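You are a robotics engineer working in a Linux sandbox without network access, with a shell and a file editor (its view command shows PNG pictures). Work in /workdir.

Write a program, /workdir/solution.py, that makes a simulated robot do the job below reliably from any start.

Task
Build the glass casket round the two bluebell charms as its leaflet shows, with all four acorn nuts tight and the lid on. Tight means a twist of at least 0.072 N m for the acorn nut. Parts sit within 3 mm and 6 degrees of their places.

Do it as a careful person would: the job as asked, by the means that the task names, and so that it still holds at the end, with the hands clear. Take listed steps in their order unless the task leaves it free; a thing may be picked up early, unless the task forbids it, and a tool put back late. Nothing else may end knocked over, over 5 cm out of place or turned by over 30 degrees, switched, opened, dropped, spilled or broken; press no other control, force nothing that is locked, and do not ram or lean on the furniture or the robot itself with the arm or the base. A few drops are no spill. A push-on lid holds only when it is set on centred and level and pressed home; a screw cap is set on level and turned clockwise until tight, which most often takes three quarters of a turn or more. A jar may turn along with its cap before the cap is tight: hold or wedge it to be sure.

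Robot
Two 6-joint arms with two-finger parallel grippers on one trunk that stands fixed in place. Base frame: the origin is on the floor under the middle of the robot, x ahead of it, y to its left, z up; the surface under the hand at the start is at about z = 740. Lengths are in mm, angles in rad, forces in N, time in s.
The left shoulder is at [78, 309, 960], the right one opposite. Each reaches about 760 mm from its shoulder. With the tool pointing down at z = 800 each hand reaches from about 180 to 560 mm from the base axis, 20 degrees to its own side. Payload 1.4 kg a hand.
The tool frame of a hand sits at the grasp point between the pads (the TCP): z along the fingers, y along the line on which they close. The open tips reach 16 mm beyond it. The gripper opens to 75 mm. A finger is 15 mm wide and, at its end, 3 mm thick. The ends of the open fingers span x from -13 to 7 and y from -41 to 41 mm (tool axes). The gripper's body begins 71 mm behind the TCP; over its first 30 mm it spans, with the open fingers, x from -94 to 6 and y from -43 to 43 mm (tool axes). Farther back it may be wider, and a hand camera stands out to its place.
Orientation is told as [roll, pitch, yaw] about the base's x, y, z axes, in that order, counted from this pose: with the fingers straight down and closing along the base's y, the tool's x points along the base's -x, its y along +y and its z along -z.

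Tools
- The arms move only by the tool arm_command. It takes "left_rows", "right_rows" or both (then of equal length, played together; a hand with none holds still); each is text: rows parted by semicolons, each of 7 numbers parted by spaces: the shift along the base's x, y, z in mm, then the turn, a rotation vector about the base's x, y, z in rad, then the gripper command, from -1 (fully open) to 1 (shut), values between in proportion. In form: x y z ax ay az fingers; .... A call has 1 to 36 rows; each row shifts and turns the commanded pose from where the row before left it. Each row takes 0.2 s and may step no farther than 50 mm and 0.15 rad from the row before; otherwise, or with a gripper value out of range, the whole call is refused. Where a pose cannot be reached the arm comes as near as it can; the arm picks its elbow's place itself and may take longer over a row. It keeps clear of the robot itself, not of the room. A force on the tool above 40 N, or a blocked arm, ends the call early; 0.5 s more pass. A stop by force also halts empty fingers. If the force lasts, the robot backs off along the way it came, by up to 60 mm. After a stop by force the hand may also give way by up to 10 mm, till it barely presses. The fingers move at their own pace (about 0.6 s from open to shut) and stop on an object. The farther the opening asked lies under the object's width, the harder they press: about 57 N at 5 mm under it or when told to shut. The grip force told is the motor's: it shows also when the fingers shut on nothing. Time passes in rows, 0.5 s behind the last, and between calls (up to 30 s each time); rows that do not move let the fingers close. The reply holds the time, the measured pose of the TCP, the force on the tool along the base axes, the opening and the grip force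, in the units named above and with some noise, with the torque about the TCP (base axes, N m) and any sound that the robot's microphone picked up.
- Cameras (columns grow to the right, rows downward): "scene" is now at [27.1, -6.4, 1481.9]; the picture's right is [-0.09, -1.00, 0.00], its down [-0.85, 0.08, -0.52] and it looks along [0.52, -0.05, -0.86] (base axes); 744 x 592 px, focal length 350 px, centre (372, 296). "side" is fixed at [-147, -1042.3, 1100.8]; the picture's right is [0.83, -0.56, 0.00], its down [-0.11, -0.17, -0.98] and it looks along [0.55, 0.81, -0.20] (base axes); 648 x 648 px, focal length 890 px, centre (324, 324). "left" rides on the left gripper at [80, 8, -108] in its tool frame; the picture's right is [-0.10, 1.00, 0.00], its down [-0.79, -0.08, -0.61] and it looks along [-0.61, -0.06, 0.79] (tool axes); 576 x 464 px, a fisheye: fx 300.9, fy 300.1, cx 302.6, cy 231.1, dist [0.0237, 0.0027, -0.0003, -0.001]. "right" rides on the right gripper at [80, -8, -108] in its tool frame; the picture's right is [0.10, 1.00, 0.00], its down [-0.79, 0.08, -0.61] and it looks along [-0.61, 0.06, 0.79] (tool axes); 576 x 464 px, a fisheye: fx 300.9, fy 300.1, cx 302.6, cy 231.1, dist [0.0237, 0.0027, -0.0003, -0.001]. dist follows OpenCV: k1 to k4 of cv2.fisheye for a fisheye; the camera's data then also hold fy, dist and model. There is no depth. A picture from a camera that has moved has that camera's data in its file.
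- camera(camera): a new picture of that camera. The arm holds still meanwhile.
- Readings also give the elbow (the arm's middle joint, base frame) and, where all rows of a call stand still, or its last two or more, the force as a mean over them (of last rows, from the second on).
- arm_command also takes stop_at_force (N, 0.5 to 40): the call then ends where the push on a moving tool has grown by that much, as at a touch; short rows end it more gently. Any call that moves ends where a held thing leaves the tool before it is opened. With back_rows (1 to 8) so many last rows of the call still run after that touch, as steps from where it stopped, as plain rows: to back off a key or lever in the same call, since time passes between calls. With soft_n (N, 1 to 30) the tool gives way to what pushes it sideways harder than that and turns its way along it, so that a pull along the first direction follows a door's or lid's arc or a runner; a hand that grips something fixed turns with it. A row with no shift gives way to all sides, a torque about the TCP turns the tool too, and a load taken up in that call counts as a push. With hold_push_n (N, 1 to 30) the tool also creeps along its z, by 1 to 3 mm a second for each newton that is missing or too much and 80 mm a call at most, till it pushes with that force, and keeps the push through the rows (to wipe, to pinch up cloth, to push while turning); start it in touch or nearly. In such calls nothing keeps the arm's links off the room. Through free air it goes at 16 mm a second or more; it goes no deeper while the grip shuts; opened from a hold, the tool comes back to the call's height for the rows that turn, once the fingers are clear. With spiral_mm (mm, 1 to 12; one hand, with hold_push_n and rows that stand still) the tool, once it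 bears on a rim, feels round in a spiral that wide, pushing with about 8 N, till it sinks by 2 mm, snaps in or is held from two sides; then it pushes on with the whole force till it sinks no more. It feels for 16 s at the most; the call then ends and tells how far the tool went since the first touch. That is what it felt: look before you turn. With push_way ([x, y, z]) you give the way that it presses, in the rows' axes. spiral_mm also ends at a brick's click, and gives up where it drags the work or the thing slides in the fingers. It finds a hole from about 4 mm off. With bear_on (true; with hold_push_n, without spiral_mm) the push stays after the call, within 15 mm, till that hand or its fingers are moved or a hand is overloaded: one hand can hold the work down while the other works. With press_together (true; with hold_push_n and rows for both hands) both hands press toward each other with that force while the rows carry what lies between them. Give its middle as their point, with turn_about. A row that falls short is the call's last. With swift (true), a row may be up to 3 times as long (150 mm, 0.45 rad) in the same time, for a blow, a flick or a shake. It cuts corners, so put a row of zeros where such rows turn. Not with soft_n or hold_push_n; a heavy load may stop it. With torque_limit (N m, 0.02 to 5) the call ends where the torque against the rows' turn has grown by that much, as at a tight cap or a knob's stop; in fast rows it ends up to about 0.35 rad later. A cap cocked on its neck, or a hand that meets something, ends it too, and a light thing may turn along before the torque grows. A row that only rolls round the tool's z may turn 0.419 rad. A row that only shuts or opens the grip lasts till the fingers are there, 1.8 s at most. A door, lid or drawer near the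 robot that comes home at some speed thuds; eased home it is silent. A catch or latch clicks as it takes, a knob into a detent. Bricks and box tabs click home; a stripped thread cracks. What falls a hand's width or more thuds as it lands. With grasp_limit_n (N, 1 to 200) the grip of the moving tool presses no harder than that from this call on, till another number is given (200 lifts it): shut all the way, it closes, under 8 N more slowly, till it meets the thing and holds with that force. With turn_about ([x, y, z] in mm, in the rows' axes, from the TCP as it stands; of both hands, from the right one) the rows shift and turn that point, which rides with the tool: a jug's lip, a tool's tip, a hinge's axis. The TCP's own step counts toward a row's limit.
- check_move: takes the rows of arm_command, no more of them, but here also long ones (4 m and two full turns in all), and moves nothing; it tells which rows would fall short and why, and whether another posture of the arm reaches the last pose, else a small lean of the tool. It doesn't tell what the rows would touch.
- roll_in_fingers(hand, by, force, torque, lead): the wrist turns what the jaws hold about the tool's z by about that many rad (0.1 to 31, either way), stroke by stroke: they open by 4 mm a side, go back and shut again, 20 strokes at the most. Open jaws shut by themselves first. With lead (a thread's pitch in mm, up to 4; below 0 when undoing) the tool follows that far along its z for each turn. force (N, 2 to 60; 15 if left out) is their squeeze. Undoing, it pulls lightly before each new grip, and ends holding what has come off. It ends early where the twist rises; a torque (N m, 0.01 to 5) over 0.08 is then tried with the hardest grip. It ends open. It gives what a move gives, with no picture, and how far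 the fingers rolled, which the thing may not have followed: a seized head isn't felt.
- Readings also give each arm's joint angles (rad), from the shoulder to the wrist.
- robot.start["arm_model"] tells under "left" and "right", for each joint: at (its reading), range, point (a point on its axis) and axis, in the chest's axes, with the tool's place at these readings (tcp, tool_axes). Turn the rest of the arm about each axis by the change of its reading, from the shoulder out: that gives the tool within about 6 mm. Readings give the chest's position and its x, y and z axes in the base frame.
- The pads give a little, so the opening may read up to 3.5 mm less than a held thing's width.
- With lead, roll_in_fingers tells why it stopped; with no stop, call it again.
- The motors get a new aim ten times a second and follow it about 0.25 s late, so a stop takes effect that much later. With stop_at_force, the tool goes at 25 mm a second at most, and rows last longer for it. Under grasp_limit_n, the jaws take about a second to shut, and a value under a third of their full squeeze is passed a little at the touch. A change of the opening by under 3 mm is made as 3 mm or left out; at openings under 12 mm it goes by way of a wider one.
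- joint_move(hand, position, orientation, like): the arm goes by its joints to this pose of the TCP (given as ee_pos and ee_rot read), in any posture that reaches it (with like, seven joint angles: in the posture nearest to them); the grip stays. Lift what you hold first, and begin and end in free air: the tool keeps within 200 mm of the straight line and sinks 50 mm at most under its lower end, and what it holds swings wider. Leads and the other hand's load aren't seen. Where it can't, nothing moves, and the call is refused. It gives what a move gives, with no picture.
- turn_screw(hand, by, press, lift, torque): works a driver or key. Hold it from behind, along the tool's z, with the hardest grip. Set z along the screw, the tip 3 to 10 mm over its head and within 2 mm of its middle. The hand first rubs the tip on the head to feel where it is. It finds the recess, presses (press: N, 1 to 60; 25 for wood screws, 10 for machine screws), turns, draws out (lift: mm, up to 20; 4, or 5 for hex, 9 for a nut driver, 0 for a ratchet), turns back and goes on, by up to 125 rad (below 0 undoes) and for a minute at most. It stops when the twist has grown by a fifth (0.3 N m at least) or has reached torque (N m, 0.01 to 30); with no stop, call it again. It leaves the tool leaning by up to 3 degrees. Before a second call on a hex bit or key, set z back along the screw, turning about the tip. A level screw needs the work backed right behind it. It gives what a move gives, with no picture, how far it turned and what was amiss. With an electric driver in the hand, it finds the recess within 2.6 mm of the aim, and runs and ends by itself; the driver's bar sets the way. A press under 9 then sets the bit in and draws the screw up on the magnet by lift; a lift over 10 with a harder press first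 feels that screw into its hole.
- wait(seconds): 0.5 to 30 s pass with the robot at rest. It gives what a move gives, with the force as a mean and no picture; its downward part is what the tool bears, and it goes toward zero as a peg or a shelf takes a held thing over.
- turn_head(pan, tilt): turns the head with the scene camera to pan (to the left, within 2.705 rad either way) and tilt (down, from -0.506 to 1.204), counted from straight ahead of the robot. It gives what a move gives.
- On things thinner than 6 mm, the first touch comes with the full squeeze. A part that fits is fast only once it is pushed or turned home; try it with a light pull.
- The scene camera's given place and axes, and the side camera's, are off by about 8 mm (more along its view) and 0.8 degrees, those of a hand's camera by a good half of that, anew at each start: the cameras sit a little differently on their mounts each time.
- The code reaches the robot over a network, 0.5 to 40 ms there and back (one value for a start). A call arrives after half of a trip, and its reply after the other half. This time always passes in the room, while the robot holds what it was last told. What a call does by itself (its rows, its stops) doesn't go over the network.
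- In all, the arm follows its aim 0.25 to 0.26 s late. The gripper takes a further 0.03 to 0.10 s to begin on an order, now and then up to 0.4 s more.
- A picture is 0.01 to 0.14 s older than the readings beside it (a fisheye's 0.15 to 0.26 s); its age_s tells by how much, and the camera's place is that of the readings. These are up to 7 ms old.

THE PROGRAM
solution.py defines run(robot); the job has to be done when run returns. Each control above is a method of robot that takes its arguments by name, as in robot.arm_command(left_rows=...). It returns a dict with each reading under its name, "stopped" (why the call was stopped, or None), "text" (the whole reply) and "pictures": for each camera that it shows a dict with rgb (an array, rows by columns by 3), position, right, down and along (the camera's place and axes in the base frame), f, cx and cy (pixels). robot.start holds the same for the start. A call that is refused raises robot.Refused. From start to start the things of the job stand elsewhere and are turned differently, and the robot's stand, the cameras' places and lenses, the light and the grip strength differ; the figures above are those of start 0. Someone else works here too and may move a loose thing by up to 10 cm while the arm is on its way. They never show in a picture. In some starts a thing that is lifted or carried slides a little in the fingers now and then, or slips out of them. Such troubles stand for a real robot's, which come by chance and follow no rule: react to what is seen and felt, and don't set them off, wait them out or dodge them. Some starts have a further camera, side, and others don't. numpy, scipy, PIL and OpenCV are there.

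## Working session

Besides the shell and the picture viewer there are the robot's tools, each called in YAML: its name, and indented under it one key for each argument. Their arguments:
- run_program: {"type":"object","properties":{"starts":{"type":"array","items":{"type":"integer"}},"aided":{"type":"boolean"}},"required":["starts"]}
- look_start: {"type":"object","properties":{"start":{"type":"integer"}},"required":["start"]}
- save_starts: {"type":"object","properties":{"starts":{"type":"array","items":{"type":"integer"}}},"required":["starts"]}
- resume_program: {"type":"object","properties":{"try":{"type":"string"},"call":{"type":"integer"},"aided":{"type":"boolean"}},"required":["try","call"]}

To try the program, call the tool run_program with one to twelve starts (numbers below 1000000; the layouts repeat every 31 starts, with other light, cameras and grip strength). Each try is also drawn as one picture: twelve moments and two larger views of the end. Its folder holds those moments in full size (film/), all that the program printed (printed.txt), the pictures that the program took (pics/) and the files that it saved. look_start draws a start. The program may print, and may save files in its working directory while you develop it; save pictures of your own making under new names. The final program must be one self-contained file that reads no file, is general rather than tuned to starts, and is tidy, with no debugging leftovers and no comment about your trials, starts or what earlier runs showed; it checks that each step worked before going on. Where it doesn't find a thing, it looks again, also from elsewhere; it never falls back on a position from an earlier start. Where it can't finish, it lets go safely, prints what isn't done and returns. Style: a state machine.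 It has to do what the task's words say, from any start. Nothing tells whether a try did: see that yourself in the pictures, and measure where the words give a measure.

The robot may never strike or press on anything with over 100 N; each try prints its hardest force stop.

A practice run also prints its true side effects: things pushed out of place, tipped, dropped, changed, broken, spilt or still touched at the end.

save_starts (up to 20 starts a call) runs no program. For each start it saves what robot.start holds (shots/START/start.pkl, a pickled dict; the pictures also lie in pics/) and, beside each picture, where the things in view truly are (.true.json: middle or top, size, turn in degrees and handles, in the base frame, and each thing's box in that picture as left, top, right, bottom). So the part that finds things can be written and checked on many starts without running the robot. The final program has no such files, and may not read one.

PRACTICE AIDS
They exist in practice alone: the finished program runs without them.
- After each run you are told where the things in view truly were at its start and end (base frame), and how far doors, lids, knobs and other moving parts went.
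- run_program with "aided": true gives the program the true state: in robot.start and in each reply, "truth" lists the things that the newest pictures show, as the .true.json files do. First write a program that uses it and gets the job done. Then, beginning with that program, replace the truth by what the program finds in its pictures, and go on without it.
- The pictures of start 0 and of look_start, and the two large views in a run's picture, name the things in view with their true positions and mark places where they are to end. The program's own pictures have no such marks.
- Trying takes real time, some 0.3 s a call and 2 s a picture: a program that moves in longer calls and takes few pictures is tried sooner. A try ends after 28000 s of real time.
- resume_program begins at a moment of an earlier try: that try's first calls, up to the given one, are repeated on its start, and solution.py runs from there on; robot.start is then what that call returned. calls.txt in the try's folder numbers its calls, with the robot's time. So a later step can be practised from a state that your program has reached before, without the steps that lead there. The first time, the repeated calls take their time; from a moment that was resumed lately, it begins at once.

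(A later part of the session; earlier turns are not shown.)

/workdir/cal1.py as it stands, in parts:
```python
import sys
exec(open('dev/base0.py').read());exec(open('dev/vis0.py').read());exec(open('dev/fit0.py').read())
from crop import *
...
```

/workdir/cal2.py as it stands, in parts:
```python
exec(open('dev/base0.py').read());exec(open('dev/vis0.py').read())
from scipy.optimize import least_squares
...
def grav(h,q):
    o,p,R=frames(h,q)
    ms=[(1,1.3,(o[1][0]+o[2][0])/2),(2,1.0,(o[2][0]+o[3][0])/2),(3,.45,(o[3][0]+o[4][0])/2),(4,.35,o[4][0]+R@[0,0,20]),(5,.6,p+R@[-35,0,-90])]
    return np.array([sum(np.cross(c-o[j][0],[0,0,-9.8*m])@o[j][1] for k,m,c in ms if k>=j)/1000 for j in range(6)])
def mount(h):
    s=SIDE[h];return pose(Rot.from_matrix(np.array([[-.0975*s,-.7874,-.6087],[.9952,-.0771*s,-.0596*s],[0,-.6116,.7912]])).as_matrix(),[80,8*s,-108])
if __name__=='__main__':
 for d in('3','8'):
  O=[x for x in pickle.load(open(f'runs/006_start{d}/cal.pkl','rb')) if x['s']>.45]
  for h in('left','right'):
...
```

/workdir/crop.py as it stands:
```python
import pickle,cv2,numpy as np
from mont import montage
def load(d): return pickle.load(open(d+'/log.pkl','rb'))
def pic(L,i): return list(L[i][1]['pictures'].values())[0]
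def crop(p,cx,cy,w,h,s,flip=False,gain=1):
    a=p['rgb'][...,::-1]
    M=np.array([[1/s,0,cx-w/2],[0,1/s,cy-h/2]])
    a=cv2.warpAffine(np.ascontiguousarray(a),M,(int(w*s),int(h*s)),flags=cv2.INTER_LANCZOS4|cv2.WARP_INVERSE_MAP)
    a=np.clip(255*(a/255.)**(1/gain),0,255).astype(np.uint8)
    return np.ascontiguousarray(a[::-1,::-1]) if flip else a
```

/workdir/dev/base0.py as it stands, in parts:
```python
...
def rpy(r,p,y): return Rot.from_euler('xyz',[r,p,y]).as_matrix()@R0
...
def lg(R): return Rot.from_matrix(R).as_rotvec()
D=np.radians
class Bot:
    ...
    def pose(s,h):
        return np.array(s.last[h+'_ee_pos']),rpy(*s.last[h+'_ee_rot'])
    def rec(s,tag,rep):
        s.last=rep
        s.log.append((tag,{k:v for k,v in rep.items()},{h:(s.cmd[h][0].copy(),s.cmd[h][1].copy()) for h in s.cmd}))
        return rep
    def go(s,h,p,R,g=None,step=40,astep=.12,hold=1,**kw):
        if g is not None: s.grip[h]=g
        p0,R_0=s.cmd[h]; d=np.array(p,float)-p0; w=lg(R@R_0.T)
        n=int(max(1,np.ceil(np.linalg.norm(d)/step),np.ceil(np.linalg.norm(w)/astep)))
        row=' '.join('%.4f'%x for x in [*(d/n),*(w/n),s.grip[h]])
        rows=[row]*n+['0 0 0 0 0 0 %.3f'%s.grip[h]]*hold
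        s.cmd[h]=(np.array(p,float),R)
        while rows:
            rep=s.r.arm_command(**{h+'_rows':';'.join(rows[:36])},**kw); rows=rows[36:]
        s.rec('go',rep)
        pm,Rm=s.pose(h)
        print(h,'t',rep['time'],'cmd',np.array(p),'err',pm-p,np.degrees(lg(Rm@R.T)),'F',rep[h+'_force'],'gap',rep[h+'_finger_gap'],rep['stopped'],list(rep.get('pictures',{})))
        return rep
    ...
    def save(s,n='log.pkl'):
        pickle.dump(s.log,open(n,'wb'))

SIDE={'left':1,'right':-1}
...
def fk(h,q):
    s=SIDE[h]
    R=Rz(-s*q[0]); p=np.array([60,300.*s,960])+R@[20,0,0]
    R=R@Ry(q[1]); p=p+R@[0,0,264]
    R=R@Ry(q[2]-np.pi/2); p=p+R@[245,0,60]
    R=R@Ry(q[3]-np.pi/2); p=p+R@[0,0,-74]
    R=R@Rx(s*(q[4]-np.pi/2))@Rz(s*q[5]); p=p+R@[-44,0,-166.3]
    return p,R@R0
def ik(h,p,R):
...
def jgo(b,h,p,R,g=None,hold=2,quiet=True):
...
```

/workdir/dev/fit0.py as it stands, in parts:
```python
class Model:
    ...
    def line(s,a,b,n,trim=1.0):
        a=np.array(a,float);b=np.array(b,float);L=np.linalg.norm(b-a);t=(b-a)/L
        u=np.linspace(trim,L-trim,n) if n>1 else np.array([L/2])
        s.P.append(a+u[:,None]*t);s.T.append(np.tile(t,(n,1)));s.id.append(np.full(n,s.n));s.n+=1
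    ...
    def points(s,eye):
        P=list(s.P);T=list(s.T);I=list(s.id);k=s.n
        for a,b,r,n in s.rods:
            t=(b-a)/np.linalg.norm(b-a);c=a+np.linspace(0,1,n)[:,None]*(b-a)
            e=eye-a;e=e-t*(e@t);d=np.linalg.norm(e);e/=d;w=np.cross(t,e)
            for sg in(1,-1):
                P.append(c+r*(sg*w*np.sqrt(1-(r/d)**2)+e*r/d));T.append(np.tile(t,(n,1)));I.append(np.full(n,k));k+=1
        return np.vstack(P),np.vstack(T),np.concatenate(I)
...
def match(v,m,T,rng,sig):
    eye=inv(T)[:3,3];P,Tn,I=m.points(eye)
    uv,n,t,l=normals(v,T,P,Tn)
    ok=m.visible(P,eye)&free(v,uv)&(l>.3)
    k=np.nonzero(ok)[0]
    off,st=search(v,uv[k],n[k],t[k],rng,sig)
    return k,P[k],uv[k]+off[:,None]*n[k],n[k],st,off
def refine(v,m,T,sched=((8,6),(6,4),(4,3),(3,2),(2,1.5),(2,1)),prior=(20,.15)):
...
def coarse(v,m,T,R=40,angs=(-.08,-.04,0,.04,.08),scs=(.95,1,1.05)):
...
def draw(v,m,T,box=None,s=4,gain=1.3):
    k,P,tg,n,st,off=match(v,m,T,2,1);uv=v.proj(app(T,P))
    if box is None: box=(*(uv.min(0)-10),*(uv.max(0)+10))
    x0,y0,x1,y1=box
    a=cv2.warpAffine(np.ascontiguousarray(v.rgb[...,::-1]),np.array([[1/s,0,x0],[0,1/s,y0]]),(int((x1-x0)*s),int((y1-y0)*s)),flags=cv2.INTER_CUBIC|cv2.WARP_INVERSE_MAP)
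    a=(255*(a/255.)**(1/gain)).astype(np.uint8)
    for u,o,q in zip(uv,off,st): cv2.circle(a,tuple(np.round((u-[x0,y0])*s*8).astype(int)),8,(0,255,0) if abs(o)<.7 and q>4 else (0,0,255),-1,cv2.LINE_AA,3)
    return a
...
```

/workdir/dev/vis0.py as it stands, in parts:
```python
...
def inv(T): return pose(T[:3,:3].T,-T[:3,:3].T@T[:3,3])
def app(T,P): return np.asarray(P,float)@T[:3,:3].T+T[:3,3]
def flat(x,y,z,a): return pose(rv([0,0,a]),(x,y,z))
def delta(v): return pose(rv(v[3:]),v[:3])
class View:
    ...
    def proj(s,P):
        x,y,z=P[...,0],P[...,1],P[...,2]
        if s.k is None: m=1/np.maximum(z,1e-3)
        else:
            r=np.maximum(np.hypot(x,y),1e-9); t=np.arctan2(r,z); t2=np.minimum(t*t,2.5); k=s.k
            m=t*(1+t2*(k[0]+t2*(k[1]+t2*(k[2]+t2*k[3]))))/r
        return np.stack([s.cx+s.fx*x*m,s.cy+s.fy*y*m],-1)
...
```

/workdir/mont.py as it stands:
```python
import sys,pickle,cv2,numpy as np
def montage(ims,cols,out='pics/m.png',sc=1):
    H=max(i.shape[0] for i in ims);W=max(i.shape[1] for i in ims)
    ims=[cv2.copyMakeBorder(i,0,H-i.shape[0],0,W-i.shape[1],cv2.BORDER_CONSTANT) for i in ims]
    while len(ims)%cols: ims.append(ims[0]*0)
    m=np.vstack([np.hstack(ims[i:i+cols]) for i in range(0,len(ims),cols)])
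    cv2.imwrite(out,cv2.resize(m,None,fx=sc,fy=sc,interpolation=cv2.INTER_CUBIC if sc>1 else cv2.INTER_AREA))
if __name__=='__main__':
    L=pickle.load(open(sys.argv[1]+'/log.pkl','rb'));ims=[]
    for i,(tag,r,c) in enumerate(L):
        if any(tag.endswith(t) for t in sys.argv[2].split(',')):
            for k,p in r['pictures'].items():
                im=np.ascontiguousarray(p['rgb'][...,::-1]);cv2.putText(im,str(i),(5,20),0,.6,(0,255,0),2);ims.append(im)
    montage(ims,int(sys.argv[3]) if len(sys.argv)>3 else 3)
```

```bash
cd /workdir && cat > g_fing.py <<'E'
exec(open('dev/base0.py').read());exec(open('dev/vis0.py').read());exec(open('dev/fit0.py').read())
from crop import *
from cal2 import mount
from scipy.optimize import least_squares
from scipy.sparse import lil_matrix
V0=np.array([[4,0,16],[-5,0,16],[-30,.5,-12],[-48,1.5,-36],[4,2.5,16],[5,5.5,-13],[5,12.5,-32],[5,20,-50],[5,20,-62],[5,-12,-62],[5,-31,-62],[0,-20,-72],[0,10,-72]],float)
def fing(V,gap,h):
    m=Model();s=SIDE[h]
    for u in(1,-1):
        f=lambda i:(V[i]+[0,gap/2,0])*[1,u*s,1]
        if gap>30:
            m.line(f(0),f(1),4,1.5);m.line(f(1),f(2),10,2)
            if u<0: m.line(f(2),f(3),8,2)
        m.line(f(4),f(5),12,1.5);m.line(f(5),f(6),8,2);m.line(f(6),f(7),8,3)
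        if u>0 and gap>70: m.line(f(9),f(10),8,3)
        if u>0: m.line(f(7),f(8),4,3)
    if gap>70: m.line(V[11]*[1,s,1],V[12]*[1,s,1],8,3)
    return m
if __name__=='__main__':
    data=[]
    for s in range(31):
        r=pickle.load(open(f'shots/{s}/start.pkl','rb'))
        for h in SIDE: data.append([(s,h),h,75.,View(r['pictures'][h])])
    for s in(3,8):
        L=load(f'runs/006_start{s}')
        for i,l in enumerate(L):
            if l[0].endswith('grip') or(l[0].endswith('cal') and i%40<3):
                h='left' if 'left' in l[0] else 'right';gap=L[i-1][1][h+'_finger_gap']
                data.append([(s,h),h,{56:56.25,38:37.5,19:18.75}.get(gap,gap),View(pic(L,i))])
    for d in data: d[3].mask=np.zeros((d[3].h,d[3].w),bool)
    Ts={};V=V0.copy()
    def init(V):
      for k,h,gap,v in data[:62]:
        m=fing(V,gap,h);c=[refine(v,m,T,prior=(4,.015)) for T in coarse(v,m,inv(mount(h)),25,(-.02,0,.02),(.96,1,1.04))[:3]]
        Ts[k],sc=max(c,key=lambda c:c[1]);print(round(sc,2),end=' ')
    init(V);keys=list(Ts)
    for it,(rng,sig) in enumerate([(6,4),(4,3),(3,2),(0,0),(3,2),(2,1.2),(2,1)]):
        if not rng: init(V);continue
        M=[match(v,fing(V,gap,h),Ts[k],rng,sig) for k,h,gap,v in data]
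        def res(x):
            VV=x[:V0.size].reshape(-1,3);e=x[V0.size:].reshape(-1,6);o=[];ms={}
            for (k,h,gap,v),(j,P,tg,n,st,off) in zip(data,M):
                if (h,gap) not in ms: ms[h,gap]=fing(VV,gap,h).points(None)[0]
                T=inv(mount(h)@delta(e[keys.index(k)]*[1,1,1,.01,.01,.01]))
                o.append(((v.proj(app(T,ms[h,gap][j]))-tg)*n).sum(1)*np.sqrt(st/(st+15)*(st>4))/.4)
            return o+[((VV-V0)/4).ravel(),(e/[4,4,4,1,1,1]).ravel()]
        e0=[]
        for k in keys: E=inv(mount(k[1]))@inv(Ts[k]);e0.append(np.r_[E[:3,3],lg(E[:3,:3])*100])
        x0=np.r_[V.ravel(),np.ravel(e0)];o=res(x0);S=lil_matrix((sum(map(len,o)),len(x0)));a=0
        for d,r in zip(data,o): S[a:a+len(r),:V0.size]=1;j=V0.size+6*keys.index(d[0]);S[a:a+len(r),j:j+6]=1;a+=len(r)
        for j in range(len(x0)): S[a+j,j]=1
        from scipy.optimize._numdiff import approx_derivative
        x=x0
        for _ in range(3):
            f=lambda x:np.concatenate(res(x));r=f(x);J=approx_derivative(f,x,'2-point',sparsity=S.tocsr()).toarray()
            w=1/(1+(r/sig)**2);w[a:]=1
            x=x-np.linalg.solve(J.T@(J*w[:,None]),J.T@(w*r))
        V=x[:V0.size].reshape(-1,3);e=x[V0.size:].reshape(-1,6)
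        for k,ee in zip(keys,e): Ts[k]=inv(mount(k[1])@delta(ee*[1,1,1,.01,.01,.01]))
        print(np.median(abs(r[:a]))*.4,e.mean(0),e.std(0))
    print(V.round(2).tolist());pickle.dump((V,Ts),open('g_fing.pkl','wb'))
    for k in keys:
        if k[0] in(3,8): E=inv(Ts[k])@inv(mount(k[1]));print(k,E[:3,3],np.degrees(lg(E[:3,:3])))
    montage([draw(v,fing(V,gap,h),Ts[k],(110,170,510,400),1.9,2) for k,h,gap,v in [data[i] for i in(0,1,20,33,-1,-5)]],2)
E
time python3 g_fing.py
```

```text
0.36 0.31 0.5 0.4 0.43 0.41 0.39 0.41 0.42 0.39 0.3 0.47 0.38 0.48 0.36 0.49 0.42 0.35 0.35 0.54 0.37 0.52 0.45 0.4 0.46 0.36 0.38 0.34 0.52 0.38 0.39 0.27 0.51 0.37 0.37 0.23 0.43 0.42 0.51 0.26 0.51 0.25 0.35 0.3 0.38 0.33 0.25 0.31 0.34 0.33 0.35 0.35 0.46 0.33 0.34 0.46 0.35 0.47 0.33 0.41 0.4 0.39 0.26701908299943916 [-0.01  0.56  0.14 -0.03 -0.1   0.22] [2.98 1.98 4.19 0.89 2.04 0.86]
0.23222539162443911 [ 0.06  0.87  0.14 -0.06 -0.11  0.25] [2.94 2.01 4.3  0.62 1.72 0.82]
0.17469705836275265 [ 0.02  0.34 -0.12 -0.04 -0.08  0.24] [2.69 2.11 4.52 0.55 1.63 0.77]
0.67 0.66 0.72 0.63 0.65 0.6 0.68 0.66 0.68 0.64 0.61 0.54 0.65 0.65 0.61 0.67 0.56 0.66 0.62 0.7 0.66 0.67 0.65 0.68 0.69 0.67 0.67 0.64 0.68 0.5 0.66 0.63 0.59 0.65 0.63 0.58 0.7 0.65 0.67 0.45 0.7 0.65 0.61 0.6 0.66 0.65 0.38 0.65 0.65 0.64 0.68 0.64 0.7 0.63 0.68 0.65 0.66 0.7 0.68 0.61 0.64 0.69 0.12247902860019627 [-0.27  0.3  -0.18 -0.04  0.05  0.13] [2.05 2.05 5.26 0.55 0.78 0.58]
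0.09784954767490076 [-0.36  0.34 -0.3  -0.04  0.11  0.11] [2.28 2.05 5.35 0.54 0.58 0.53]
0.09490452466912423 [-0.38  0.31 -0.32 -0.04  0.12  0.11] [2.35 2.06 5.39 0.5  0.51 0.51]
[[5.47, 0.2, 15.47], [-4.39, 0.18, 15.59], [-17.25, 0.21, 1.6], [-49.95, 2.53, -33.87], [6.5, 2.58, 16.6], [6.58, 7.64, -11.84], [6.58, 15.11, -29.72], [6.81, 23.76, -51.27], [3.6, 25.31, -60.11], [-0.75, -9.43, -58.77], [-7.59, -28.39, -54.03], [-4.04, -12.13, -72.12], [4.24, -5.7, -75.35]]
(3, 'left') [-2.29 -0.43  0.  ] [-0.47 -0.41 -0.04]
(3, 'right') [-0.77 -5.14 -1.63] [-0.18  0.08  0.39]
(8, 'left') [ 6.34  2.01 -4.12] [-0.75  0.09  0.47]
(8, 'right') [ 0.66  0.9  -2.26] [ 0.16 -0.06  0.12]
real	0m45.878s
user	0m45.051s
sys	0m2.803s
```

View /workdir/pics/m.png

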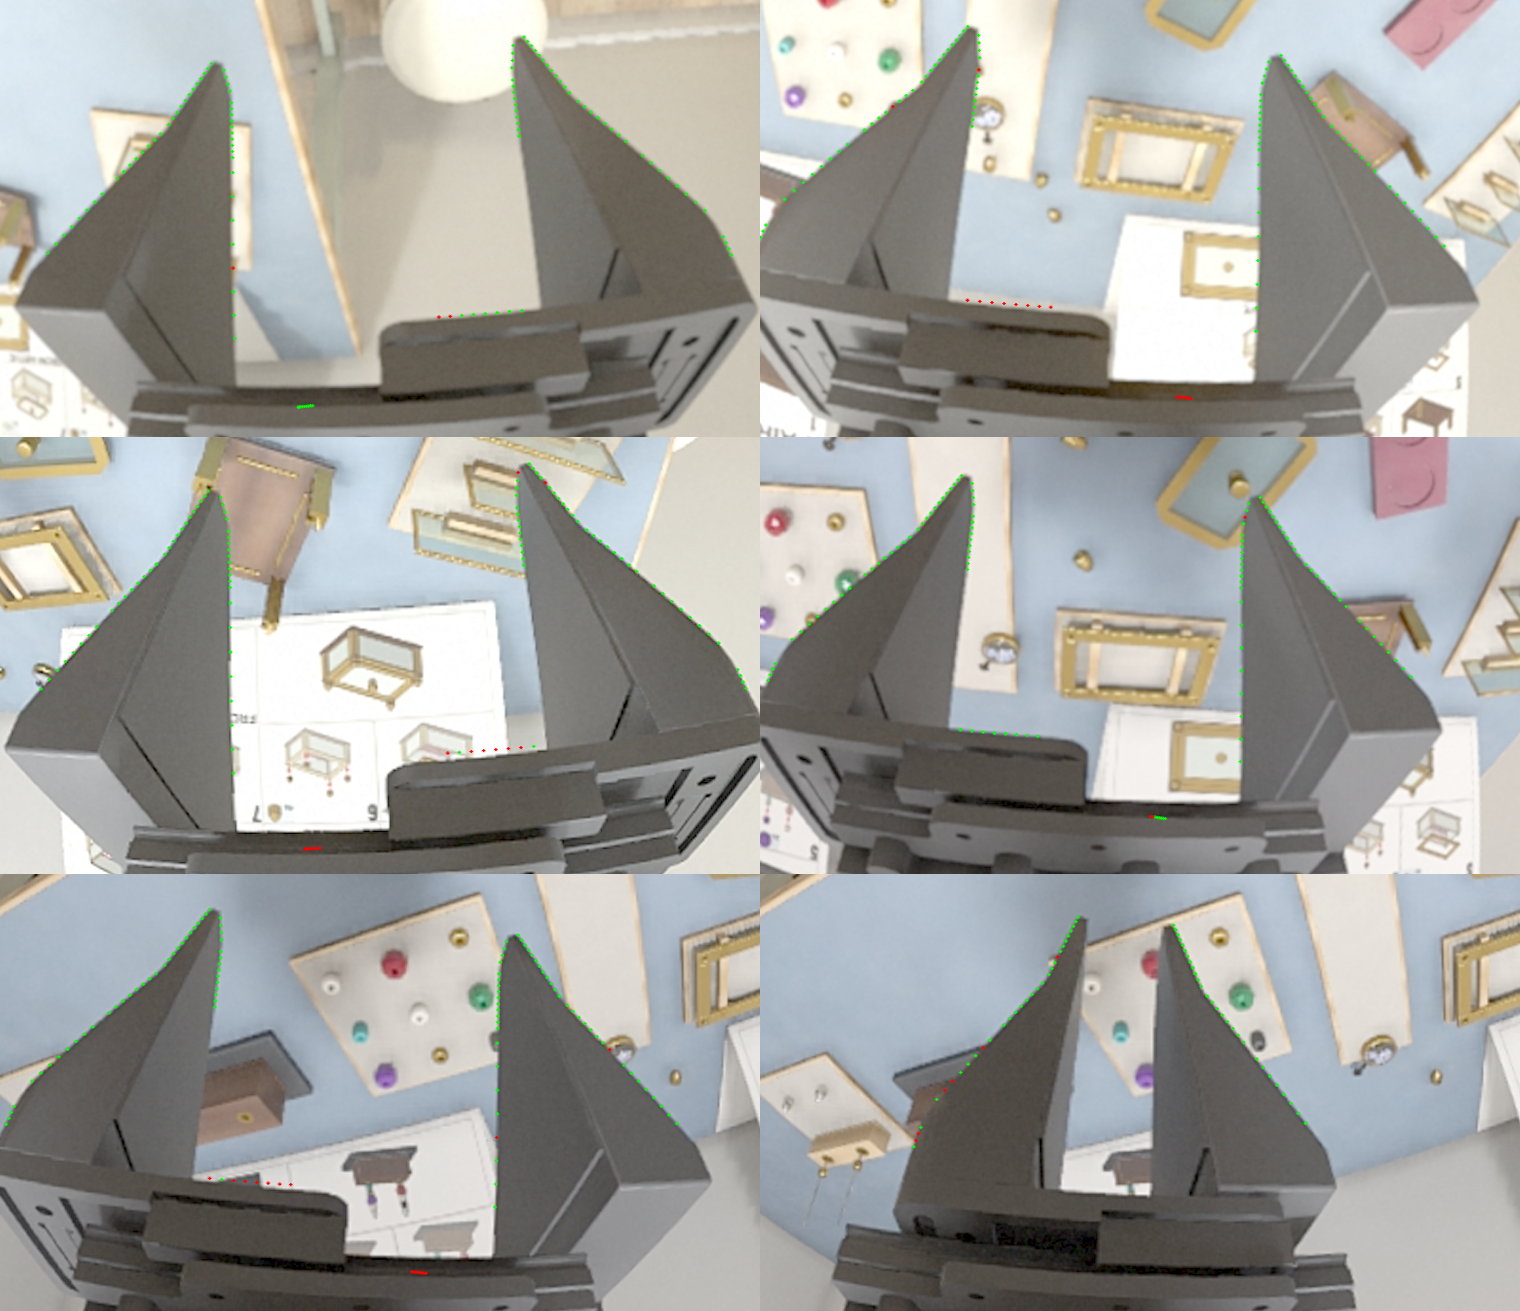

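```bash
cd /workdir && cat > t.py <<'E'
from g_fing import *
V,Ts=pickle.load(open('g_fing.pkl','rb'))
L=load('runs/006_start8');v=View(pic(L,214));M=inv(Ts[8,'left'])
def hit(uv,ax,val):
    d=M[:3,:3]@v.ray(np.array(uv,float));return M[:3,3]+d*(val-M[ax,3])/d[ax]
for uv in[(387,333),(318,340),(308.3,348),(309,370),(236,372),(308,371.5),(127,336),(490,329),(183,396),(452,387),(440,407),(180,407),(215,438),(402,438)]: print(hit(uv,0,6.5),hit(uv,2,-72))
E
python3 t.py
```

```text
[  6.5   27.33 -63.29] [ 20.64  24.12 -72.  ]
[  6.5    6.13 -63.27] [ 20.66   6.68 -72.  ]
[  6.5    3.11 -65.88] [ 16.99   3.92 -72.  ]
[  6.5    3.13 -73.31] [  3.82   2.92 -72.  ]
[  6.5  -18.34 -73.27] [  3.91 -19.24 -72.  ]
[  6.5    2.83 -73.78] [  2.83   2.54 -72.  ]
[  6.5  -62.37 -61.06] [ 23.49 -47.09 -72.  ]
[  6.5   61.1  -68.27] [ 13.24  56.71 -72.  ]
[  6.5  -33.79 -81.88] [-19.33 -47.76 -72.  ]
[  6.5   42.17 -84.39] [-28.78  56.76 -72.  ]
[  6.5   37.27 -89.41] [-53.95  58.55 -72.  ]
[  6.5  -34.02 -85.47] [-33.42 -55.71 -72.  ]
[  6.5  -22.01 -93.79] [-87.02 -58.73 -72.  ]
[  6.5   25.68 -95.9 ] [-109.27   49.56  -72.  ]
```

```bash
cd /workdir && python3 - <<'E'
s=open('g_fing.py').read()
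s=s.replace("V0=np.array([[4,0,16],[-5,0,16],[-30,.5,-12],[-48,1.5,-36],[4,2.5,16],[5,5.5,-13],[5,12.5,-32],[5,20,-50],[5,20,-62],[5,-12,-62],[5,-31,-62],[0,-20,-72],[0,10,-72]],float)",
"V0=np.array([[5.47,0.2,15.47],[-4.39,0.18,15.59],[-17.25,0.21,1.6],[-49.95,2.53,-33.87],[6.5,2.58,16.6],[6.58,7.64,-11.84],[6.58,15.11,-29.72],[6.81,23.76,-51.27],[3.6,25.31,-60.11],[6.5,0,-63.3],[6.5,0,-73.5]],float)")
s=s.replace("m.line(f(9),f(10),8,3)","m.line([V[9,0],10*s,V[9,2]],[V[9,0],26*s,V[9,2]],8,0)")
s=s.replace("m.line(V[11]*[1,s,1],V[12]*[1,s,1],8,3)","m.line([V[10,0],-16*s,V[10,2]],[V[10,0],0,V[10,2]],8,0)")
open('g_fing.py','w').write(s)
E
time python3 g_fing.py
```

```text
0.79 0.75 0.81 0.7 0.75 0.78 0.79 0.72 0.76 0.74 0.69 0.41 0.77 0.72 0.75 0.76 0.76 0.75 0.72 0.8 0.77 0.74 0.77 0.73 0.77 0.76 0.79 0.73 0.75 0.69 0.76 0.6 0.63 0.73 0.72 0.67 0.8 0.73 0.74 0.69 0.81 0.68 0.71 0.7 0.76 0.75 0.32 0.45 0.72 0.73 0.75 0.52 0.79 0.76 0.74 0.73 0.79 0.8 0.79 0.68 0.72 0.79 0.12527062137535352 [-0.76  0.05  0.01  0.    0.35  0.04] [1.96 2.18 5.36 0.53 0.83 0.54]
0.11147510508516079 [-0.78  0.14 -0.01 -0.    0.36  0.03] [2.05 2.1  5.37 0.5  0.85 0.53]
0.10033499183547133 [-0.79  0.07 -0.03  0.    0.36  0.02] [2.03 2.09 5.39 0.49 0.88 0.54]
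0.78 0.76 0.82 0.74 0.74 0.76 0.79 0.75 0.79 0.79 0.71 0.42 0.76 0.78 0.71 0.77 0.75 0.77 0.72 0.8 0.79 0.77 0.75 0.78 0.79 0.76 0.79 0.79 0.78 0.71 0.76 0.71 0.7 0.76 0.73 0.64 0.82 0.73 0.77 0.73 0.8 0.75 0.47 0.7 0.77 0.76 0.33 0.76 0.76 0.74 0.78 0.47 0.79 0.76 0.77 0.74 0.78 0.79 0.8 0.72 0.76 0.78 0.1124639466373329 [-0.66  0.07 -0.1   0.    0.29  0.06] [1.92 2.09 5.22 0.52 0.76 0.56]
0.09949655066983008 [-0.62  0.04 -0.08 -0.01  0.26  0.08] [2.05 2.11 5.21 0.49 0.66 0.54]
0.0934871405639679 [-0.59 -0.01 -0.04 -0.    0.24  0.09] [2.08 2.14 5.22 0.5  0.58 0.53]
[[5.78, 0.19, 15.71], [-4.23, 0.2, 15.88], [-16.82, 0.22, 2.19], [-49.52, 2.44, -33.7], [6.71, 2.53, 16.95], [6.77, 7.67, -11.6], [6.85, 15.44, -30.44], [6.67, 23.58, -49.58], [3.13, 26.12, -64.26], [7.35, 0.0, -63.8], [-0.22, 0.0, -70.31]]
(3, 'left') [-2.09 -0.43  0.31] [-0.46 -0.4  -0.03]
(3, 'right') [-0.55 -5.15 -1.39] [-0.17  0.12  0.37]
(8, 'left') [ 6.77  1.86 -4.47] [-0.98  0.05  0.1 ]
(8, 'right') [ 0.8   0.9  -1.79] [ 0.14 -0.06  0.11]
real	0m41.733s
user	0m41.515s
sys	0m2.530s
```

```bash
cd /workdir
cat > cal3.py <<'E'
from cal2 import *
V,Ts=pickle.load(open('g_fing.pkl','rb'))
import itertools
for d in(3,8):
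  O=[x for x in pickle.load(open(f'runs/006_start{d}/cal.pkl','rb')) if x['s']>.45]
  for h in('left','right'):
    o=[x for x in O if x['h']==h];names=sorted({x['name'] for x in o})
    M=np.mean([inv(x['tool'])@x['Tc'] for x in o],0);M[:3,:3]=Rot.from_matrix(M[:3,:3]).as_matrix();MT=inv(Ts[d,h])
    for x in o:
        t=x['Tc']@inv(M);x['q']=ik(h,t[:3,3],t[:3,:3])[0];x['g']=grav(h,x['q'])
    print(d,h,len(o),'g range',np.min([x['g'] for x in o],0),np.max([x['g'] for x in o],0))
    for mode in (3,7,15):
        def res(p):
            r=[]
            for x in o:
                dq=p[:6]+p[12:18]*x['g']+p[18:24]*np.tanh((x['qc']-x['q'])/.002)
                if mode&4: dq=dq+p[24:30]*np.tanh(x['g']/.05)*[0,0,0,1,1,1]
                if mode&8: dq=dq+p[30:36]*np.sin(x['q'])+p[36:42]*np.cos(x['q'])
                pp,R=fk(h,x['q']+D(dq));k=names.index(x['name']);w=p[42+4*k:][:4]
                C=pose(R,pp)@delta(p[6:12]*[1,1,1,D(1),D(1),D(1)])@MT
                E=inv(x['W']@flat(w[0],w[1],w[3],D(w[2])))@C@x['T']
                r.append(np.r_[E[:3,3]/.3,np.degrees(lg(E[:3,:3]))/.12])
            return np.r_[np.ravel(r),p/np.r_[[3]*6,[1]*3,[.3]*3,[.3,.3,.3,1,1,1],[.3]*12,[.3]*12,[.3,.3,.3,.5]*len(names)]]
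        s=least_squares(res,np.zeros(42+4*len(names)),loss='soft_l1',max_nfev=15);p=s.x;r=s.fun[:6*len(o)].reshape(-1,6)*([.3]*3+[.12]*3)
        print('  ',mode,'rms',np.sqrt((r**2).mean(0)),'med',np.median(abs(r),0),'\n      dq',p[:6],'tool',p[6:12],'\n      g',p[12:18],'b',p[18:24],p[27:30] if mode&4 else'',p[30:42] if mode&8 else '')
E
time python3 cal3.py
```

```text
3 left 22 g range [ 0.   10.85  4.76  0.07 -0.15 -0.01] [ 0.   11.77  5.23  0.61  0.15  0.01]
   3 rms [1.19 1.3  0.61 0.54 0.37 0.73] med [0.96 0.72 0.38 0.4  0.26 0.67] 
      dq [-0.54  0.03 -0.01  0.5   0.56  0.89] tool [-0.15 -0.15 -0.01 -0.13  0.59 -0.76] 
      g [-0.    0.07  0.03  0.13 -0.01 -0.  ] b [-0.17 -0.03  0.01  0.1   0.01 -0.05]  
   7 rms [1.28 1.27 0.65 0.47 0.34 0.78] med [1.05 0.76 0.37 0.33 0.23 0.71] 
      dq [-0.56  0.03 -0.02  0.42  0.53  0.89] tool [-0.13 -0.13 -0.   -0.15  0.53 -0.77] 
      g [-0.    0.08 -0.04  0.11 -0.01 -0.  ] b [-0.19 -0.03  0.    0.09  0.01 -0.  ] [ 0.41  0.03 -0.03] 
   15 rms [0.76 0.72 0.67 0.1  0.17 0.13] med [0.44 0.43 0.27 0.08 0.16 0.07] 
      dq [-0.21  0.13 -0.15  0.74  0.4   0.75] tool [-0.33 -0.2   0.01  0.15  0.32 -0.54] 
      g [ 0.    0.14 -0.31  0.37 -0.05 -0.01] b [-0.16 -0.03 -0.03 -0.03 -0.06  0.03] [ 0.71  0.08 -0.17] [-0.23 -0.15  0.02  0.54  0.49 -0.37 -0.11  0.38 -0.3   0.37 -0.15  0.57]
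3 right 25 g range [ 0.   10.73  5.03  0.33 -0.04 -0.01] [ 0.   12.12  5.45  0.78  0.11  0.01]
   3 rms [0.9  0.4  0.44 0.13 0.1  0.13] med [0.5  0.26 0.21 0.09 0.09 0.1 ] 
      dq [ 0.8  -3.17  2.65 -2.01  1.2   0.08] tool [ 0.92 -0.09  0.    0.22 -0.25  0.01] 
      g [ 0.    0.16 -0.13 -0.19  0.39  0.26] b [-0.1  -0.04  0.01  0.   -0.03 -0.04]  
   7 rms [0.88 0.46 0.77 0.12 0.11 0.12] med [0.6  0.28 0.76 0.1  0.06 0.08] 
      dq [ 0.8  -2.27  0.5  -1.33  1.22  0.16] tool [ 1.34  0.08 -0.5   0.24 -0.22  0.03] 
      g [-0.    0.1   0.25 -0.58 -0.13  0.03] b [-0.1  -0.06  0.01 -0.   -0.03 -0.01] [-0.54  0.17  0.23] 
   15 rms [0.79 0.37 0.53 0.13 0.09 0.12] med [0.35 0.21 0.24 0.09 0.07 0.06] 
      dq [ 0.67 -1.09  2.03 -2.47  1.18 -0.06] tool [ 0.69 -0.14 -0.14  0.09 -0.17  0.01] 
      g [ 0.   -0.04  0.05  0.13 -0.68  0.  ] b [-0.13 -0.04 -0.01 -0.01 -0.04 -0.03] [-0.14  0.15  0.01] [ 0.49  0.1  -0.02  0.    0.08 -0.07 -0.08 -0.27  0.67 -0.02 -0.14  0.  ]
8 left 6 g range [ 0.    8.52  4.56  0.11 -0.13 -0.  ] [ 0.   11.44  4.8   0.26  0.04  0.  ]
   3 rms [0.32 0.07 3.53 1.   0.12 0.16] med [0.2  0.04 0.18 1.   0.05 0.1 ] 
      dq [-0.68  0.2   0.01  0.51  0.22 -0.56] tool [-0.1   0.23 -0.02  0.04  0.14  0.33] 
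      g [-0.    0.12  0.04  0.05 -0.02 -0.  ] b [-0.22 -0.13 -0.12 -0.03 -0.11  0.13]  
   7 rms [0.78 0.56 2.27 0.83 0.17 0.14] med [0.2  0.24 0.38 0.82 0.05 0.09] 
      dq [-0.66  0.29 -0.03  0.57  0.07 -0.58] tool [-0.05  0.26 -0.03  0.05  0.07  0.31] 
      g [-0.    0.13 -0.1   0.06 -0.01 -0.  ] b [-0.18 -0.14  0.09  0.07 -0.    0.07] [ 0.49  0.04 -0.03] 
   15 rms [0.74 0.4  0.82 0.47 0.19 0.04] med [0.31 0.1  0.32 0.43 0.1  0.03] 
      dq [-0.52  0.33 -0.06  0.66 -0.09 -0.67] tool [-0.13  0.29 -0.03  0.17  0.04  0.37] 
      g [ 0.    0.11 -0.21  0.07 -0.01 -0.  ] b [-0.18 -0.12  0.03  0.09 -0.03  0.08] [ 0.57 -0.05 -0.01] [-0.23 -0.13 -0.01  0.61 -0.11  0.05 -0.36  0.53 -0.06  0.06 -0.06 -0.21]
8 right 27 g range [ 0.    9.07  4.66  0.15 -0.1  -0.01] [ 0.   11.49  5.29  0.77  0.17  0.01]
   3 rms [0.79 0.5  0.65 0.28 0.22 0.12] med [0.34 0.21 0.3  0.1  0.18 0.08] 
      dq [ 0.42 -1.19 -1.09 -1.29  0.13 -0.59] tool [ 0.   -1.33 -1.18  0.06 -0.26 -1.61] 
      g [0.   0.06 0.4  0.13 0.05 0.16] b [-0.16 -0.03 -0.01  0.03 -0.07 -0.04]  
   7 rms [1.09 0.98 2.74 0.89 0.17 0.24] med [0.36 0.45 2.92 0.75 0.1  0.19] 
      dq [ 0.36 -0.06 -0.06 -0.13  0.09 -0.62] tool [ 0.05 -0.06 -0.02  0.28 -0.12 -0.56] 
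      g [-0.   -0.02  0.03  0.09  0.01 -0.  ] b [-0.13 -0.02 -0.02 -0.03 -0.07  0.09] [-0.13  0.04 -0.03] 
   15 rms [0.87 0.48 1.17 0.42 0.21 0.15] med [0.42 0.12 0.76 0.16 0.13 0.11] 
      dq [ 0.24 -0.42 -0.46 -0.71  0.05 -0.94] tool [ 0.19 -0.28  0.    0.59 -0.43 -0.6 ] 
      g [-0.   -0.05  0.54  0.23 -0.07  0.  ] b [-0.16 -0.04 -0.03  0.01 -0.04 -0.05] [-0.6   0.15  0.07] [ 0.38 -0.26 -0.31 -0.46  0.08  0.1   0.02  0.01  0.43 -0.53 -0.01  0.02]
real	0m25.319s
user	0m37.460s
sys	0m0.117s
```

```bash
cd /workdir && cat > dev/e5.py <<'E'
def send(b,h,qs,hold=2,**kw):
    p0,R_0=b.cmd[h];rows=[]
    for q in qs:
        p1,R1=fk(h,q);rows.append(' '.join('%.5f'%x for x in [*(p1-p0),*lg(R1@R_0.T),b.grip[h]]));p0,R_0=p1,R1
    rows+=['0 0 0 0 0 0 %.3f'%b.grip[h]]*hold;b.cmd[h]=(p0,R_0)
    rep=b.r.arm_command(**{h+'_rows':';'.join(rows)},**kw);b.rec('go',rep)
    return ik(h,*b.pose(h))[0]
def run(robot):
    b=Bot(robot);rng=np.random.default_rng(0)
    for h,P,yaw in(('left',[400,80,900.],.4),('right',[380,0,900.],-.3)):
        P=np.array(P);R=rpy(0,0,yaw)
        jgo(b,h,P,R);q=ik(h,P,R)[0];up=ik(h,P+[0,0,15],R)[0]-q
        back=np.where(abs(up)>1e-4,np.sign(up),1)*np.maximum(abs(up),D([1.5,1.5,1.5,2,2,2]))
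        print(h,'up',np.degrees(up),'back',np.degrees(back),fk(h,q+back)[0]-P)
        for n in(1,3,6):
          for k in range(5):
            d=rng.normal(size=3)*(k>1);q=ik(h,P+d,R)[0]
            qr=send(b,h,[q+back,q+back]+[q+back*(1-(i+1)/n) for i in range(n)])
            print(n,k,'dq',np.degrees(q-qr),'dp',b.pose(h)[0]-P-d)
        for k in range(1,9):
            q=ik(h,P+d-[0,0,3*k],R)[0];qr=send(b,h,[q],1)
            print('down',k,'dq',np.degrees(q-qr),'dp',b.pose(h)[0]-P-d+[0,0,3*k],b.last[h+'_force'])
        for k in range(40):
            Pk=P+rng.uniform(-60,60,3)*[1,1,.3];Rk=rpy(0,rng.uniform(-.3,.3),yaw+rng.uniform(-1,1));q=ik(h,Pk,Rk)[0];s=rng.choice([-1,1],6)
            jgo(b,h,*fk(h,q+s*D(2.5)),hold=0);send(b,h,[q+s*D(2.5)*u for u in(.66,.33,0)]);b.log[-1]=('s',b.last,(h,q,s))
        jgo(b,h,np.array([300,SIDE[h]*400,980.]),rpy(0,0,D(30)*SIDE[h]))
    h='left'
    r=robot.joint_move(hand=h,position=[350,300,950],orientation=[0,0,0]);print(r['text'])
    b.cmd[h]=(np.array([350,300,950.]),rpy(0,0,0));b.go(h,*b.cmd[h])
    r=robot.joint_move(hand=h,position=[350,300,950],orientation=[0,0,0]);print(r['text'])
    print(robot.arm_command(left_rows='0 0 -5 0 0 0 -1',hold_push_n=3)['text'])
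    b.save()
E
cat dev/base0.py dev/e5.py > solution.py
```

```text
(no output)
```

run_program:
  starts: [8]
  aided: true

```text
start 8: the program ran to its end; ended at 368 s after 214 calls; force stops 0; side effects: none; picture: runs/009_start8/film.png
truly, at the start (base frame, mm): casket base middle [528.0, 63.0, 773.0], turned -81.0 degrees; velvet cushion middle [405.0, 63.0, 746.0], turned 11.0 degrees; bluebell charm middle [640.0, -301.0, 754.0], turned -139.0 degrees; bluebell charm middle [350.0, -378.0, 746.0], turned -158.0 degrees; long pane middle [524.0, 243.0, 771.0], turned -86.0 degrees; short pane middle [476.0, 239.0, 771.0], turned -86.0 degrees; long pane middle [429.0, 236.0, 771.0], turned -86.0 degrees; short pane middle [381.0, 232.0, 771.0], turned -86.0 degrees; casket rim middle [585.0, -155.0, 759.0], turned -90.0 degrees; casket lid middle [459.0, -144.0, 753.0], turned 77.0 degrees; acorn nut middle [617.0, -33.0, 747.0], turned -16.0 degrees; acorn nut middle [344.0, -255.0, 747.0], turned 51.0 degrees; acorn nut middle [345.0, -317.0, 747.0], turned -167.0 degrees; acorn nut middle [707.0, -235.0, 747.0], turned 177.0 degrees; acorn board middle [510.0, -295.0, 744.0], turned -90.0 degrees; fluted bead middle [460.0, -395.0, 752.0], turned 0.0 degrees
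truly, at the end (base frame, mm): casket base middle [528.0, 63.0, 773.0], turned -81.0 degrees; velvet cushion middle [405.0, 63.0, 746.0], turned 11.0 degrees; bluebell charm middle [640.0, -301.0, 754.0], turned -139.0 degrees; bluebell charm middle [350.0, -378.0, 746.0], turned -158.0 degrees; long pane middle [524.0, 243.0, 771.0], turned -86.0 degrees; short pane middle [476.0, 239.0, 771.0], turned -86.0 degrees; long pane middle [429.0, 236.0, 771.0], turned -86.0 degrees; short pane middle [381.0, 232.0, 771.0], turned -86.0 degrees; casket rim middle [585.0, -155.0, 759.0], turned -90.0 degrees; casket lid middle [459.0, -144.0, 753.0], turned 77.0 degrees; acorn nut middle [617.0, -33.0, 747.0], turned -16.0 degrees; acorn nut middle [344.0, -255.0, 747.0], turned 51.0 degrees; acorn nut middle [345.0, -317.0, 747.0], turned -167.0 degrees; acorn nut middle [707.0, -235.0, 747.0], turned 177.0 degrees; pane board middle [453.0, 238.0, 750.0], turned -86.0 degrees; faceted bead middle [460.0, -445.0, 758.0], turned 0.0 degrees
7 dq [-0.27 -0.3   0.96 -0.67 -0.29 -0.27] dp [0.06 1.76 1.72] [-0.4, 0.1, 0.5]
down 8 dq [-0.23 -0.16  0.74 -0.66 -0.19 -0.23] dp [-0.44  1.26  1.92] [0.3, 0.1, 0.6]
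time: 365.9
left_ee_pos: [350.1, 298.6, 951.3]
left_ee_rot: [-0.004, -0.005, 0.009]
left_force: [-1.6, 0.6, 0.8]
left_wrist_torque: [-0.03, 0.05, 0.0]
left_finger_gap: 75.0
left_grip_force: 0.0
left_joint angles: [0.0, 0.236, 0.0, 1.672, 1.227, 1.567, 0.009]
left_elbow: [142.0, 300.0, 1216.9]
right_ee_pos: [301.9, -437.8, 962.8]
right_ee_rot: [-0.089, -0.192, -0.152]
right_force: [1.4, -0.2, 0.8]
right_wrist_torque: [-0.01, -0.02, -0.05]
right_finger_gap: 75.0
right_grip_force: 0.0
right_joint angles: [-0.456, -0.01, 0.0, 1.89, 1.051, 1.599, -0.297]
right_elbow: [76.1, -308.2, 1223.8]
chest position: [0.0, 0.1, 960.0]
chest axes: [[1.0, 0.0, 0.0], [0.0, 1.0, 0.0], [0.0, 0.0, 1.0]]
head pan, tilt: [0.063, 1.152]
left t 366.8 cmd [350. 300. 950.] err [-0.6 -1.4  1.6] [-0.29 -0.23  0.52] F [-0.6, 0.2, 0.2] gap 75.0 None []
time: 367.6
left_ee_pos: [349.4, 298.6, 951.6]
left_ee_rot: [-0.005, -0.004, 0.009]
left_force: [-1.4, 0.2, -0.3]
left_wrist_torque: [-0.05, 0.0, 0.02]
left_finger_gap: 75.0
left_grip_force: 0.1
left_joint angles: [0.0, 0.236, 0.0, 1.672, 1.229, 1.566, 0.009]
left_elbow: [142.0, 300.0, 1216.9]
right_ee_pos: [301.9, -437.7, 962.8]
right_ee_rot: [-0.089, -0.192, -0.152]
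right_force: [1.6, 1.1, 0.0]
right_wrist_torque: [0.02, 0.01, -0.04]
right_finger_gap: 75.0
right_grip_force: 0.1
right_joint angles: [-0.456, -0.01, 0.0, 1.89, 1.051, 1.599, -0.297]
right_elbow: [76.1, -308.2, 1223.8]
chest position: [0.0, 0.1, 960.0]
chest axes: [[1.0, 0.0, 0.0], [0.0, 1.0, 0.0], [0.0, 0.0, 1.0]]
head pan, tilt: [0.063, 1.152]
time: 368.3
left_ee_pos: [350.2, 298.4, 945.2]
left_ee_rot: [-0.005, 0.0, 0.009]
left_force: [-0.2, -0.4, 0.2]
left_wrist_torque: [0.0, 0.03, 0.01]
left_finger_gap: 75.0
left_grip_force: 0.0
left_joint angles: [0.002, 0.244, 0.0, 1.689, 1.208, 1.566, 0.009]
left_elbow: [143.9, 300.0, 1216.0]
right_ee_pos: [301.9, -437.6, 962.8]
right_ee_rot: [-0.089, -0.192, -0.152]
right_force: [1.4, 0.5, 0.3]
right_wrist_torque: [-0.04, 0.01, -0.02]
right_finger_gap: 75.0
right_grip_force: 0.1
right_joint angles: [-0.454, -0.01, 0.0, 1.89, 1.051, 1.599, -0.297]
right_elbow: [76.1, -308.2, 1223.8]
left joints allow a turn about the tool's z of: [2.094, -2.094]
chest position: [0.0, 0.1, 960.0]
chest axes: [[1.0, 0.0, 0.0], [0.0, 1.0, 0.0], [0.0, 0.0, 1.0]]
head pan, tilt: [0.063, 1.152]
```

```bash
cd /workdir && head -50 runs/009_start8/printed.txt; cat > t.py <<'E'
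exec(open('dev/base0.py').read())
from crop import *
from cal2 import grav
L=load('runs/009_start8')
for hh in SIDE:
    X=[(q,s,np.degrees(q-ik(h,np.array(r[h+'_ee_pos']),rpy(*r[h+'_ee_rot']))[0])) for t,r,c in L if t=='s' for h,q,s in [c] if h==hh]
    q,s,e=map(np.array,zip(*X));g=np.array([grav(hh,x) for x in q])
    for j in range(6):
        A=np.c_[np.ones(len(q)),s[:,j]];c=np.linalg.lstsq(A,e[:,j],rcond=None)[0];print(hh,j,c,(e[:,j]-A@c).std().round(3))
E
python3 t.py
```

```text
left up [ 0.   -0.34 -2.87  3.21  0.    0.  ] back [ 1.5  -1.5  -2.87  3.21  2.    2.  ] [-1.67 -5.6  21.69]
1 0 dq [-0.15  0.29 -0.33  0.08 -0.04 -0.21] dp [-1.3 -0.5  0.6]
1 1 dq [-0.3   0.46 -0.43  0.22 -0.31 -0.18] dp [-1.2 -0.8  1.1]
1 2 dq [-0.24  0.55 -0.28 -0.09 -0.22 -0.01] dp [-1.6  -0.35  2.5 ]
1 3 dq [-0.05  0.56 -0.4   0.   -0.38  0.06] dp [-0.83  1.32  1.96]
1 4 dq [-0.2   0.3   0.25 -0.41 -0.18 -0.08] dp [-0.67 -0.68  3.05]
3 0 dq [-0.22 -0.1   0.38 -0.48 -0.38 -0.39] dp [-0.5 -0.4  0.8]
3 1 dq [-0.07  0.04  0.19 -0.3  -0.28 -0.24] dp [-0.1  0.3  1. ]
3 2 dq [-0.21  0.16  0.16 -0.23 -0.3  -0.26] dp [-0.37 -0.63  1.65]
3 3 dq [-0.09  0.32  0.05 -0.18 -0.06 -0.09] dp [-0.4  -0.39  2.44]
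3 4 dq [-0.19  0.32  0.46 -0.54 -0.47 -0.07] dp [ 0.12 -0.04  3.88]
6 0 dq [-0.15  0.21 -0.16 -0.02 -0.49 -0.21] dp [-0.4  0.5  0.5]
6 1 dq [-0.34  0.19  0.5  -0.51 -0.51 -0.11] dp [-0.2 -1.   3.2]
6 2 dq [-0.24 -0.    0.52 -0.47 -0.33 -0.01] dp [-0.05 -0.77  2.02]
6 3 dq [-0.1   0.29  0.26 -0.65 -0.15 -0.28] dp [-1.19  0.16  3.19]
6 4 dq [-0.13  0.29  0.2  -0.32 -0.38 -0.19] dp [-0.05  0.12  2.64]
down 1 dq [-0.11  0.29  0.57 -0.6  -0.31 -0.17] dp [ 0.45 -0.18  4.24] [-0.1, 0.9, 0.1]
down 2 dq [-0.04  0.23  0.55 -0.69 -0.29 -0.1 ] dp [0.25 0.42 3.84] [1.2, -0.2, -0.1]
down 3 dq [-0.04  0.23  0.5  -0.64 -0.29 -0.1 ] dp [0.25 0.42 3.64] [0.1, -0.1, 0.3]
down 4 dq [-0.03  0.23  0.49 -0.62 -0.29 -0.08] dp [0.35 0.52 3.54] [-1.0, 0.3, 1.1]
down 5 dq [-0.04  0.27  0.39 -0.57 -0.29 -0.1 ] dp [0.15 0.52 3.44] [0.9, -0.3, 0.0]
down 6 dq [-0.24  0.21  0.43 -0.55 -0.29 -0.24] dp [-0.35 -0.88  3.14] [-4.4, 2.8, -0.6]
down 7 dq [-0.07  0.38  0.41 -0.54 -0.31 -0.13] dp [0.45 0.12 4.24] [0.6, -0.5, 0.1]
down 8 dq [-0.07  0.41  0.48 -0.64 -0.31 -0.13] dp [0.45 0.12 4.74] [0.2, 0.7, 1.0]
right up [ 0.    0.08 -3.55  3.47  0.    0.  ] back [ 1.5   1.5  -3.55  3.47  2.    2.  ] [-4.76  4.46  3.48]
1 0 dq [-0.   -0.56 -0.07 -0.16 -0.06  0.23] dp [-1.2 -1.3 -4.3]
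1 1 dq [-0.03 -0.76  0.35 -0.48 -0.12 -0.03] dp [-1.  -0.9 -4. ]
1 2 dq [-0.38 -0.62 -0.07 -0.19 -0.32 -0.38] dp [-2.72  0.52 -4.93]
1 3 dq [-0.38 -0.72  0.5  -0.47 -0.4  -0.49] dp [-1.62  1.15 -3.34]
1 4 dq [-0.28 -0.78  0.6  -0.55 -0.36 -0.22] dp [-1.21  0.54 -3.31]
3 0 dq [-0.22 -0.43  0.1  -0.19 -0.35 -0.16] dp [-1.1 -0.  -2.9]
3 1 dq [-0.19 -0.96  0.89 -0.82 -0.33 -0.13] dp [-0.9 -0.  -3.3]
3 2 dq [-0.38 -0.82  0.95 -0.95 -0.42 -0.38] dp [-1.83  0.94 -2.11]
3 3 dq [-0.29 -0.49  0.09 -0.24 -0.29 -0.29] dp [-1.82  0.47 -3.22]
3 4 dq [-0.12 -0.7   0.28 -0.4  -0.21 -0.12] dp [-1.2  -0.51 -3.92]
6 0 dq [-0.26 -0.32  0.01 -0.07 -0.26 -0.38] dp [-1.3  0.8 -2.4]
6 1 dq [-0.33 -0.9   0.83 -0.75 -0.42 -0.56] dp [-1.3  0.9 -3.2]
6 2 dq [-0.29 -0.51  0.22 -0.27 -0.1  -0.01] dp [-1.92  0.97 -2.79]
6 3 dq [-0.26 -0.59  0.17 -0.15 -0.18 -0.26] dp [-1.39  0.9  -3.66]
6 4 dq [-0.28 -0.76  0.42 -0.46 -0.26 -0.28] dp [-1.64  0.56 -3.78]
down 1 dq [-0.29 -0.67  0.27 -0.39 -0.26 -0.29] dp [-1.94  0.46 -3.78] [1.4, 0.9, -0.3]
down 2 dq [-0.28 -0.64  0.84 -0.78 -0.26 -0.28] dp [-1.24  0.96 -1.18] [0.1, 0.8, 0.3]
down 3 dq [-0.25 -0.59  0.63 -0.63 -0.26 -0.25] dp [-1.24  0.66 -1.68] [1.1, 0.2, -1.1]
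down 4 dq [-0.28 -0.48  0.6  -0.54 -0.29 -0.28] dp [-1.04  0.96 -1.08] [0.5, 0.6, 0.9]
down 5 dq [-0.25 -0.49  0.89 -0.73 -0.23 -0.25] dp [-0.64  1.26  0.12] [1.0, 0.5, 0.2]
down 6 dq [-0.27 -0.39  0.59 -0.54 -0.23 -0.27] dp [-1.04  1.16 -0.38] [0.7, 1.2, 1.2]
down 7 dq [-0.27 -0.3   0.96 -0.67 -0.29 -0.27] dp [0.06 1.76 1.72] [-0.4, 0.1, 0.5]
down 8 dq [-0.23 -0.16  0.74 -0.66 -0.19 -0.23] dp [-0.44  1.26  1.92] [0.3, 0.1, 0.6]
time: 365.9
left_ee_pos: [350.1, 298.6, 951.3]
left 0 [-0.83 -0.35] 1.538
left 1 [3.87 0.23] 4.863
left 2 [-2.94  0.44] 8.289
left 3 [ 0.77 -0.19] 5.624
left 4 [-2.22  0.21] 1.941
left 5 [-9.84 -0.86] 8.605
right 0 [-0.63 -0.26] 1.079
right 1 [ 9.54 -3.05] 8.366
right 2 [-19.01  -3.48] 15.766
right 3 [15.02 -2.44] 11.625
right 4 [-6.07 -0.91] 4.515
right 5 [ 7.67 -4.15] 16.219
```

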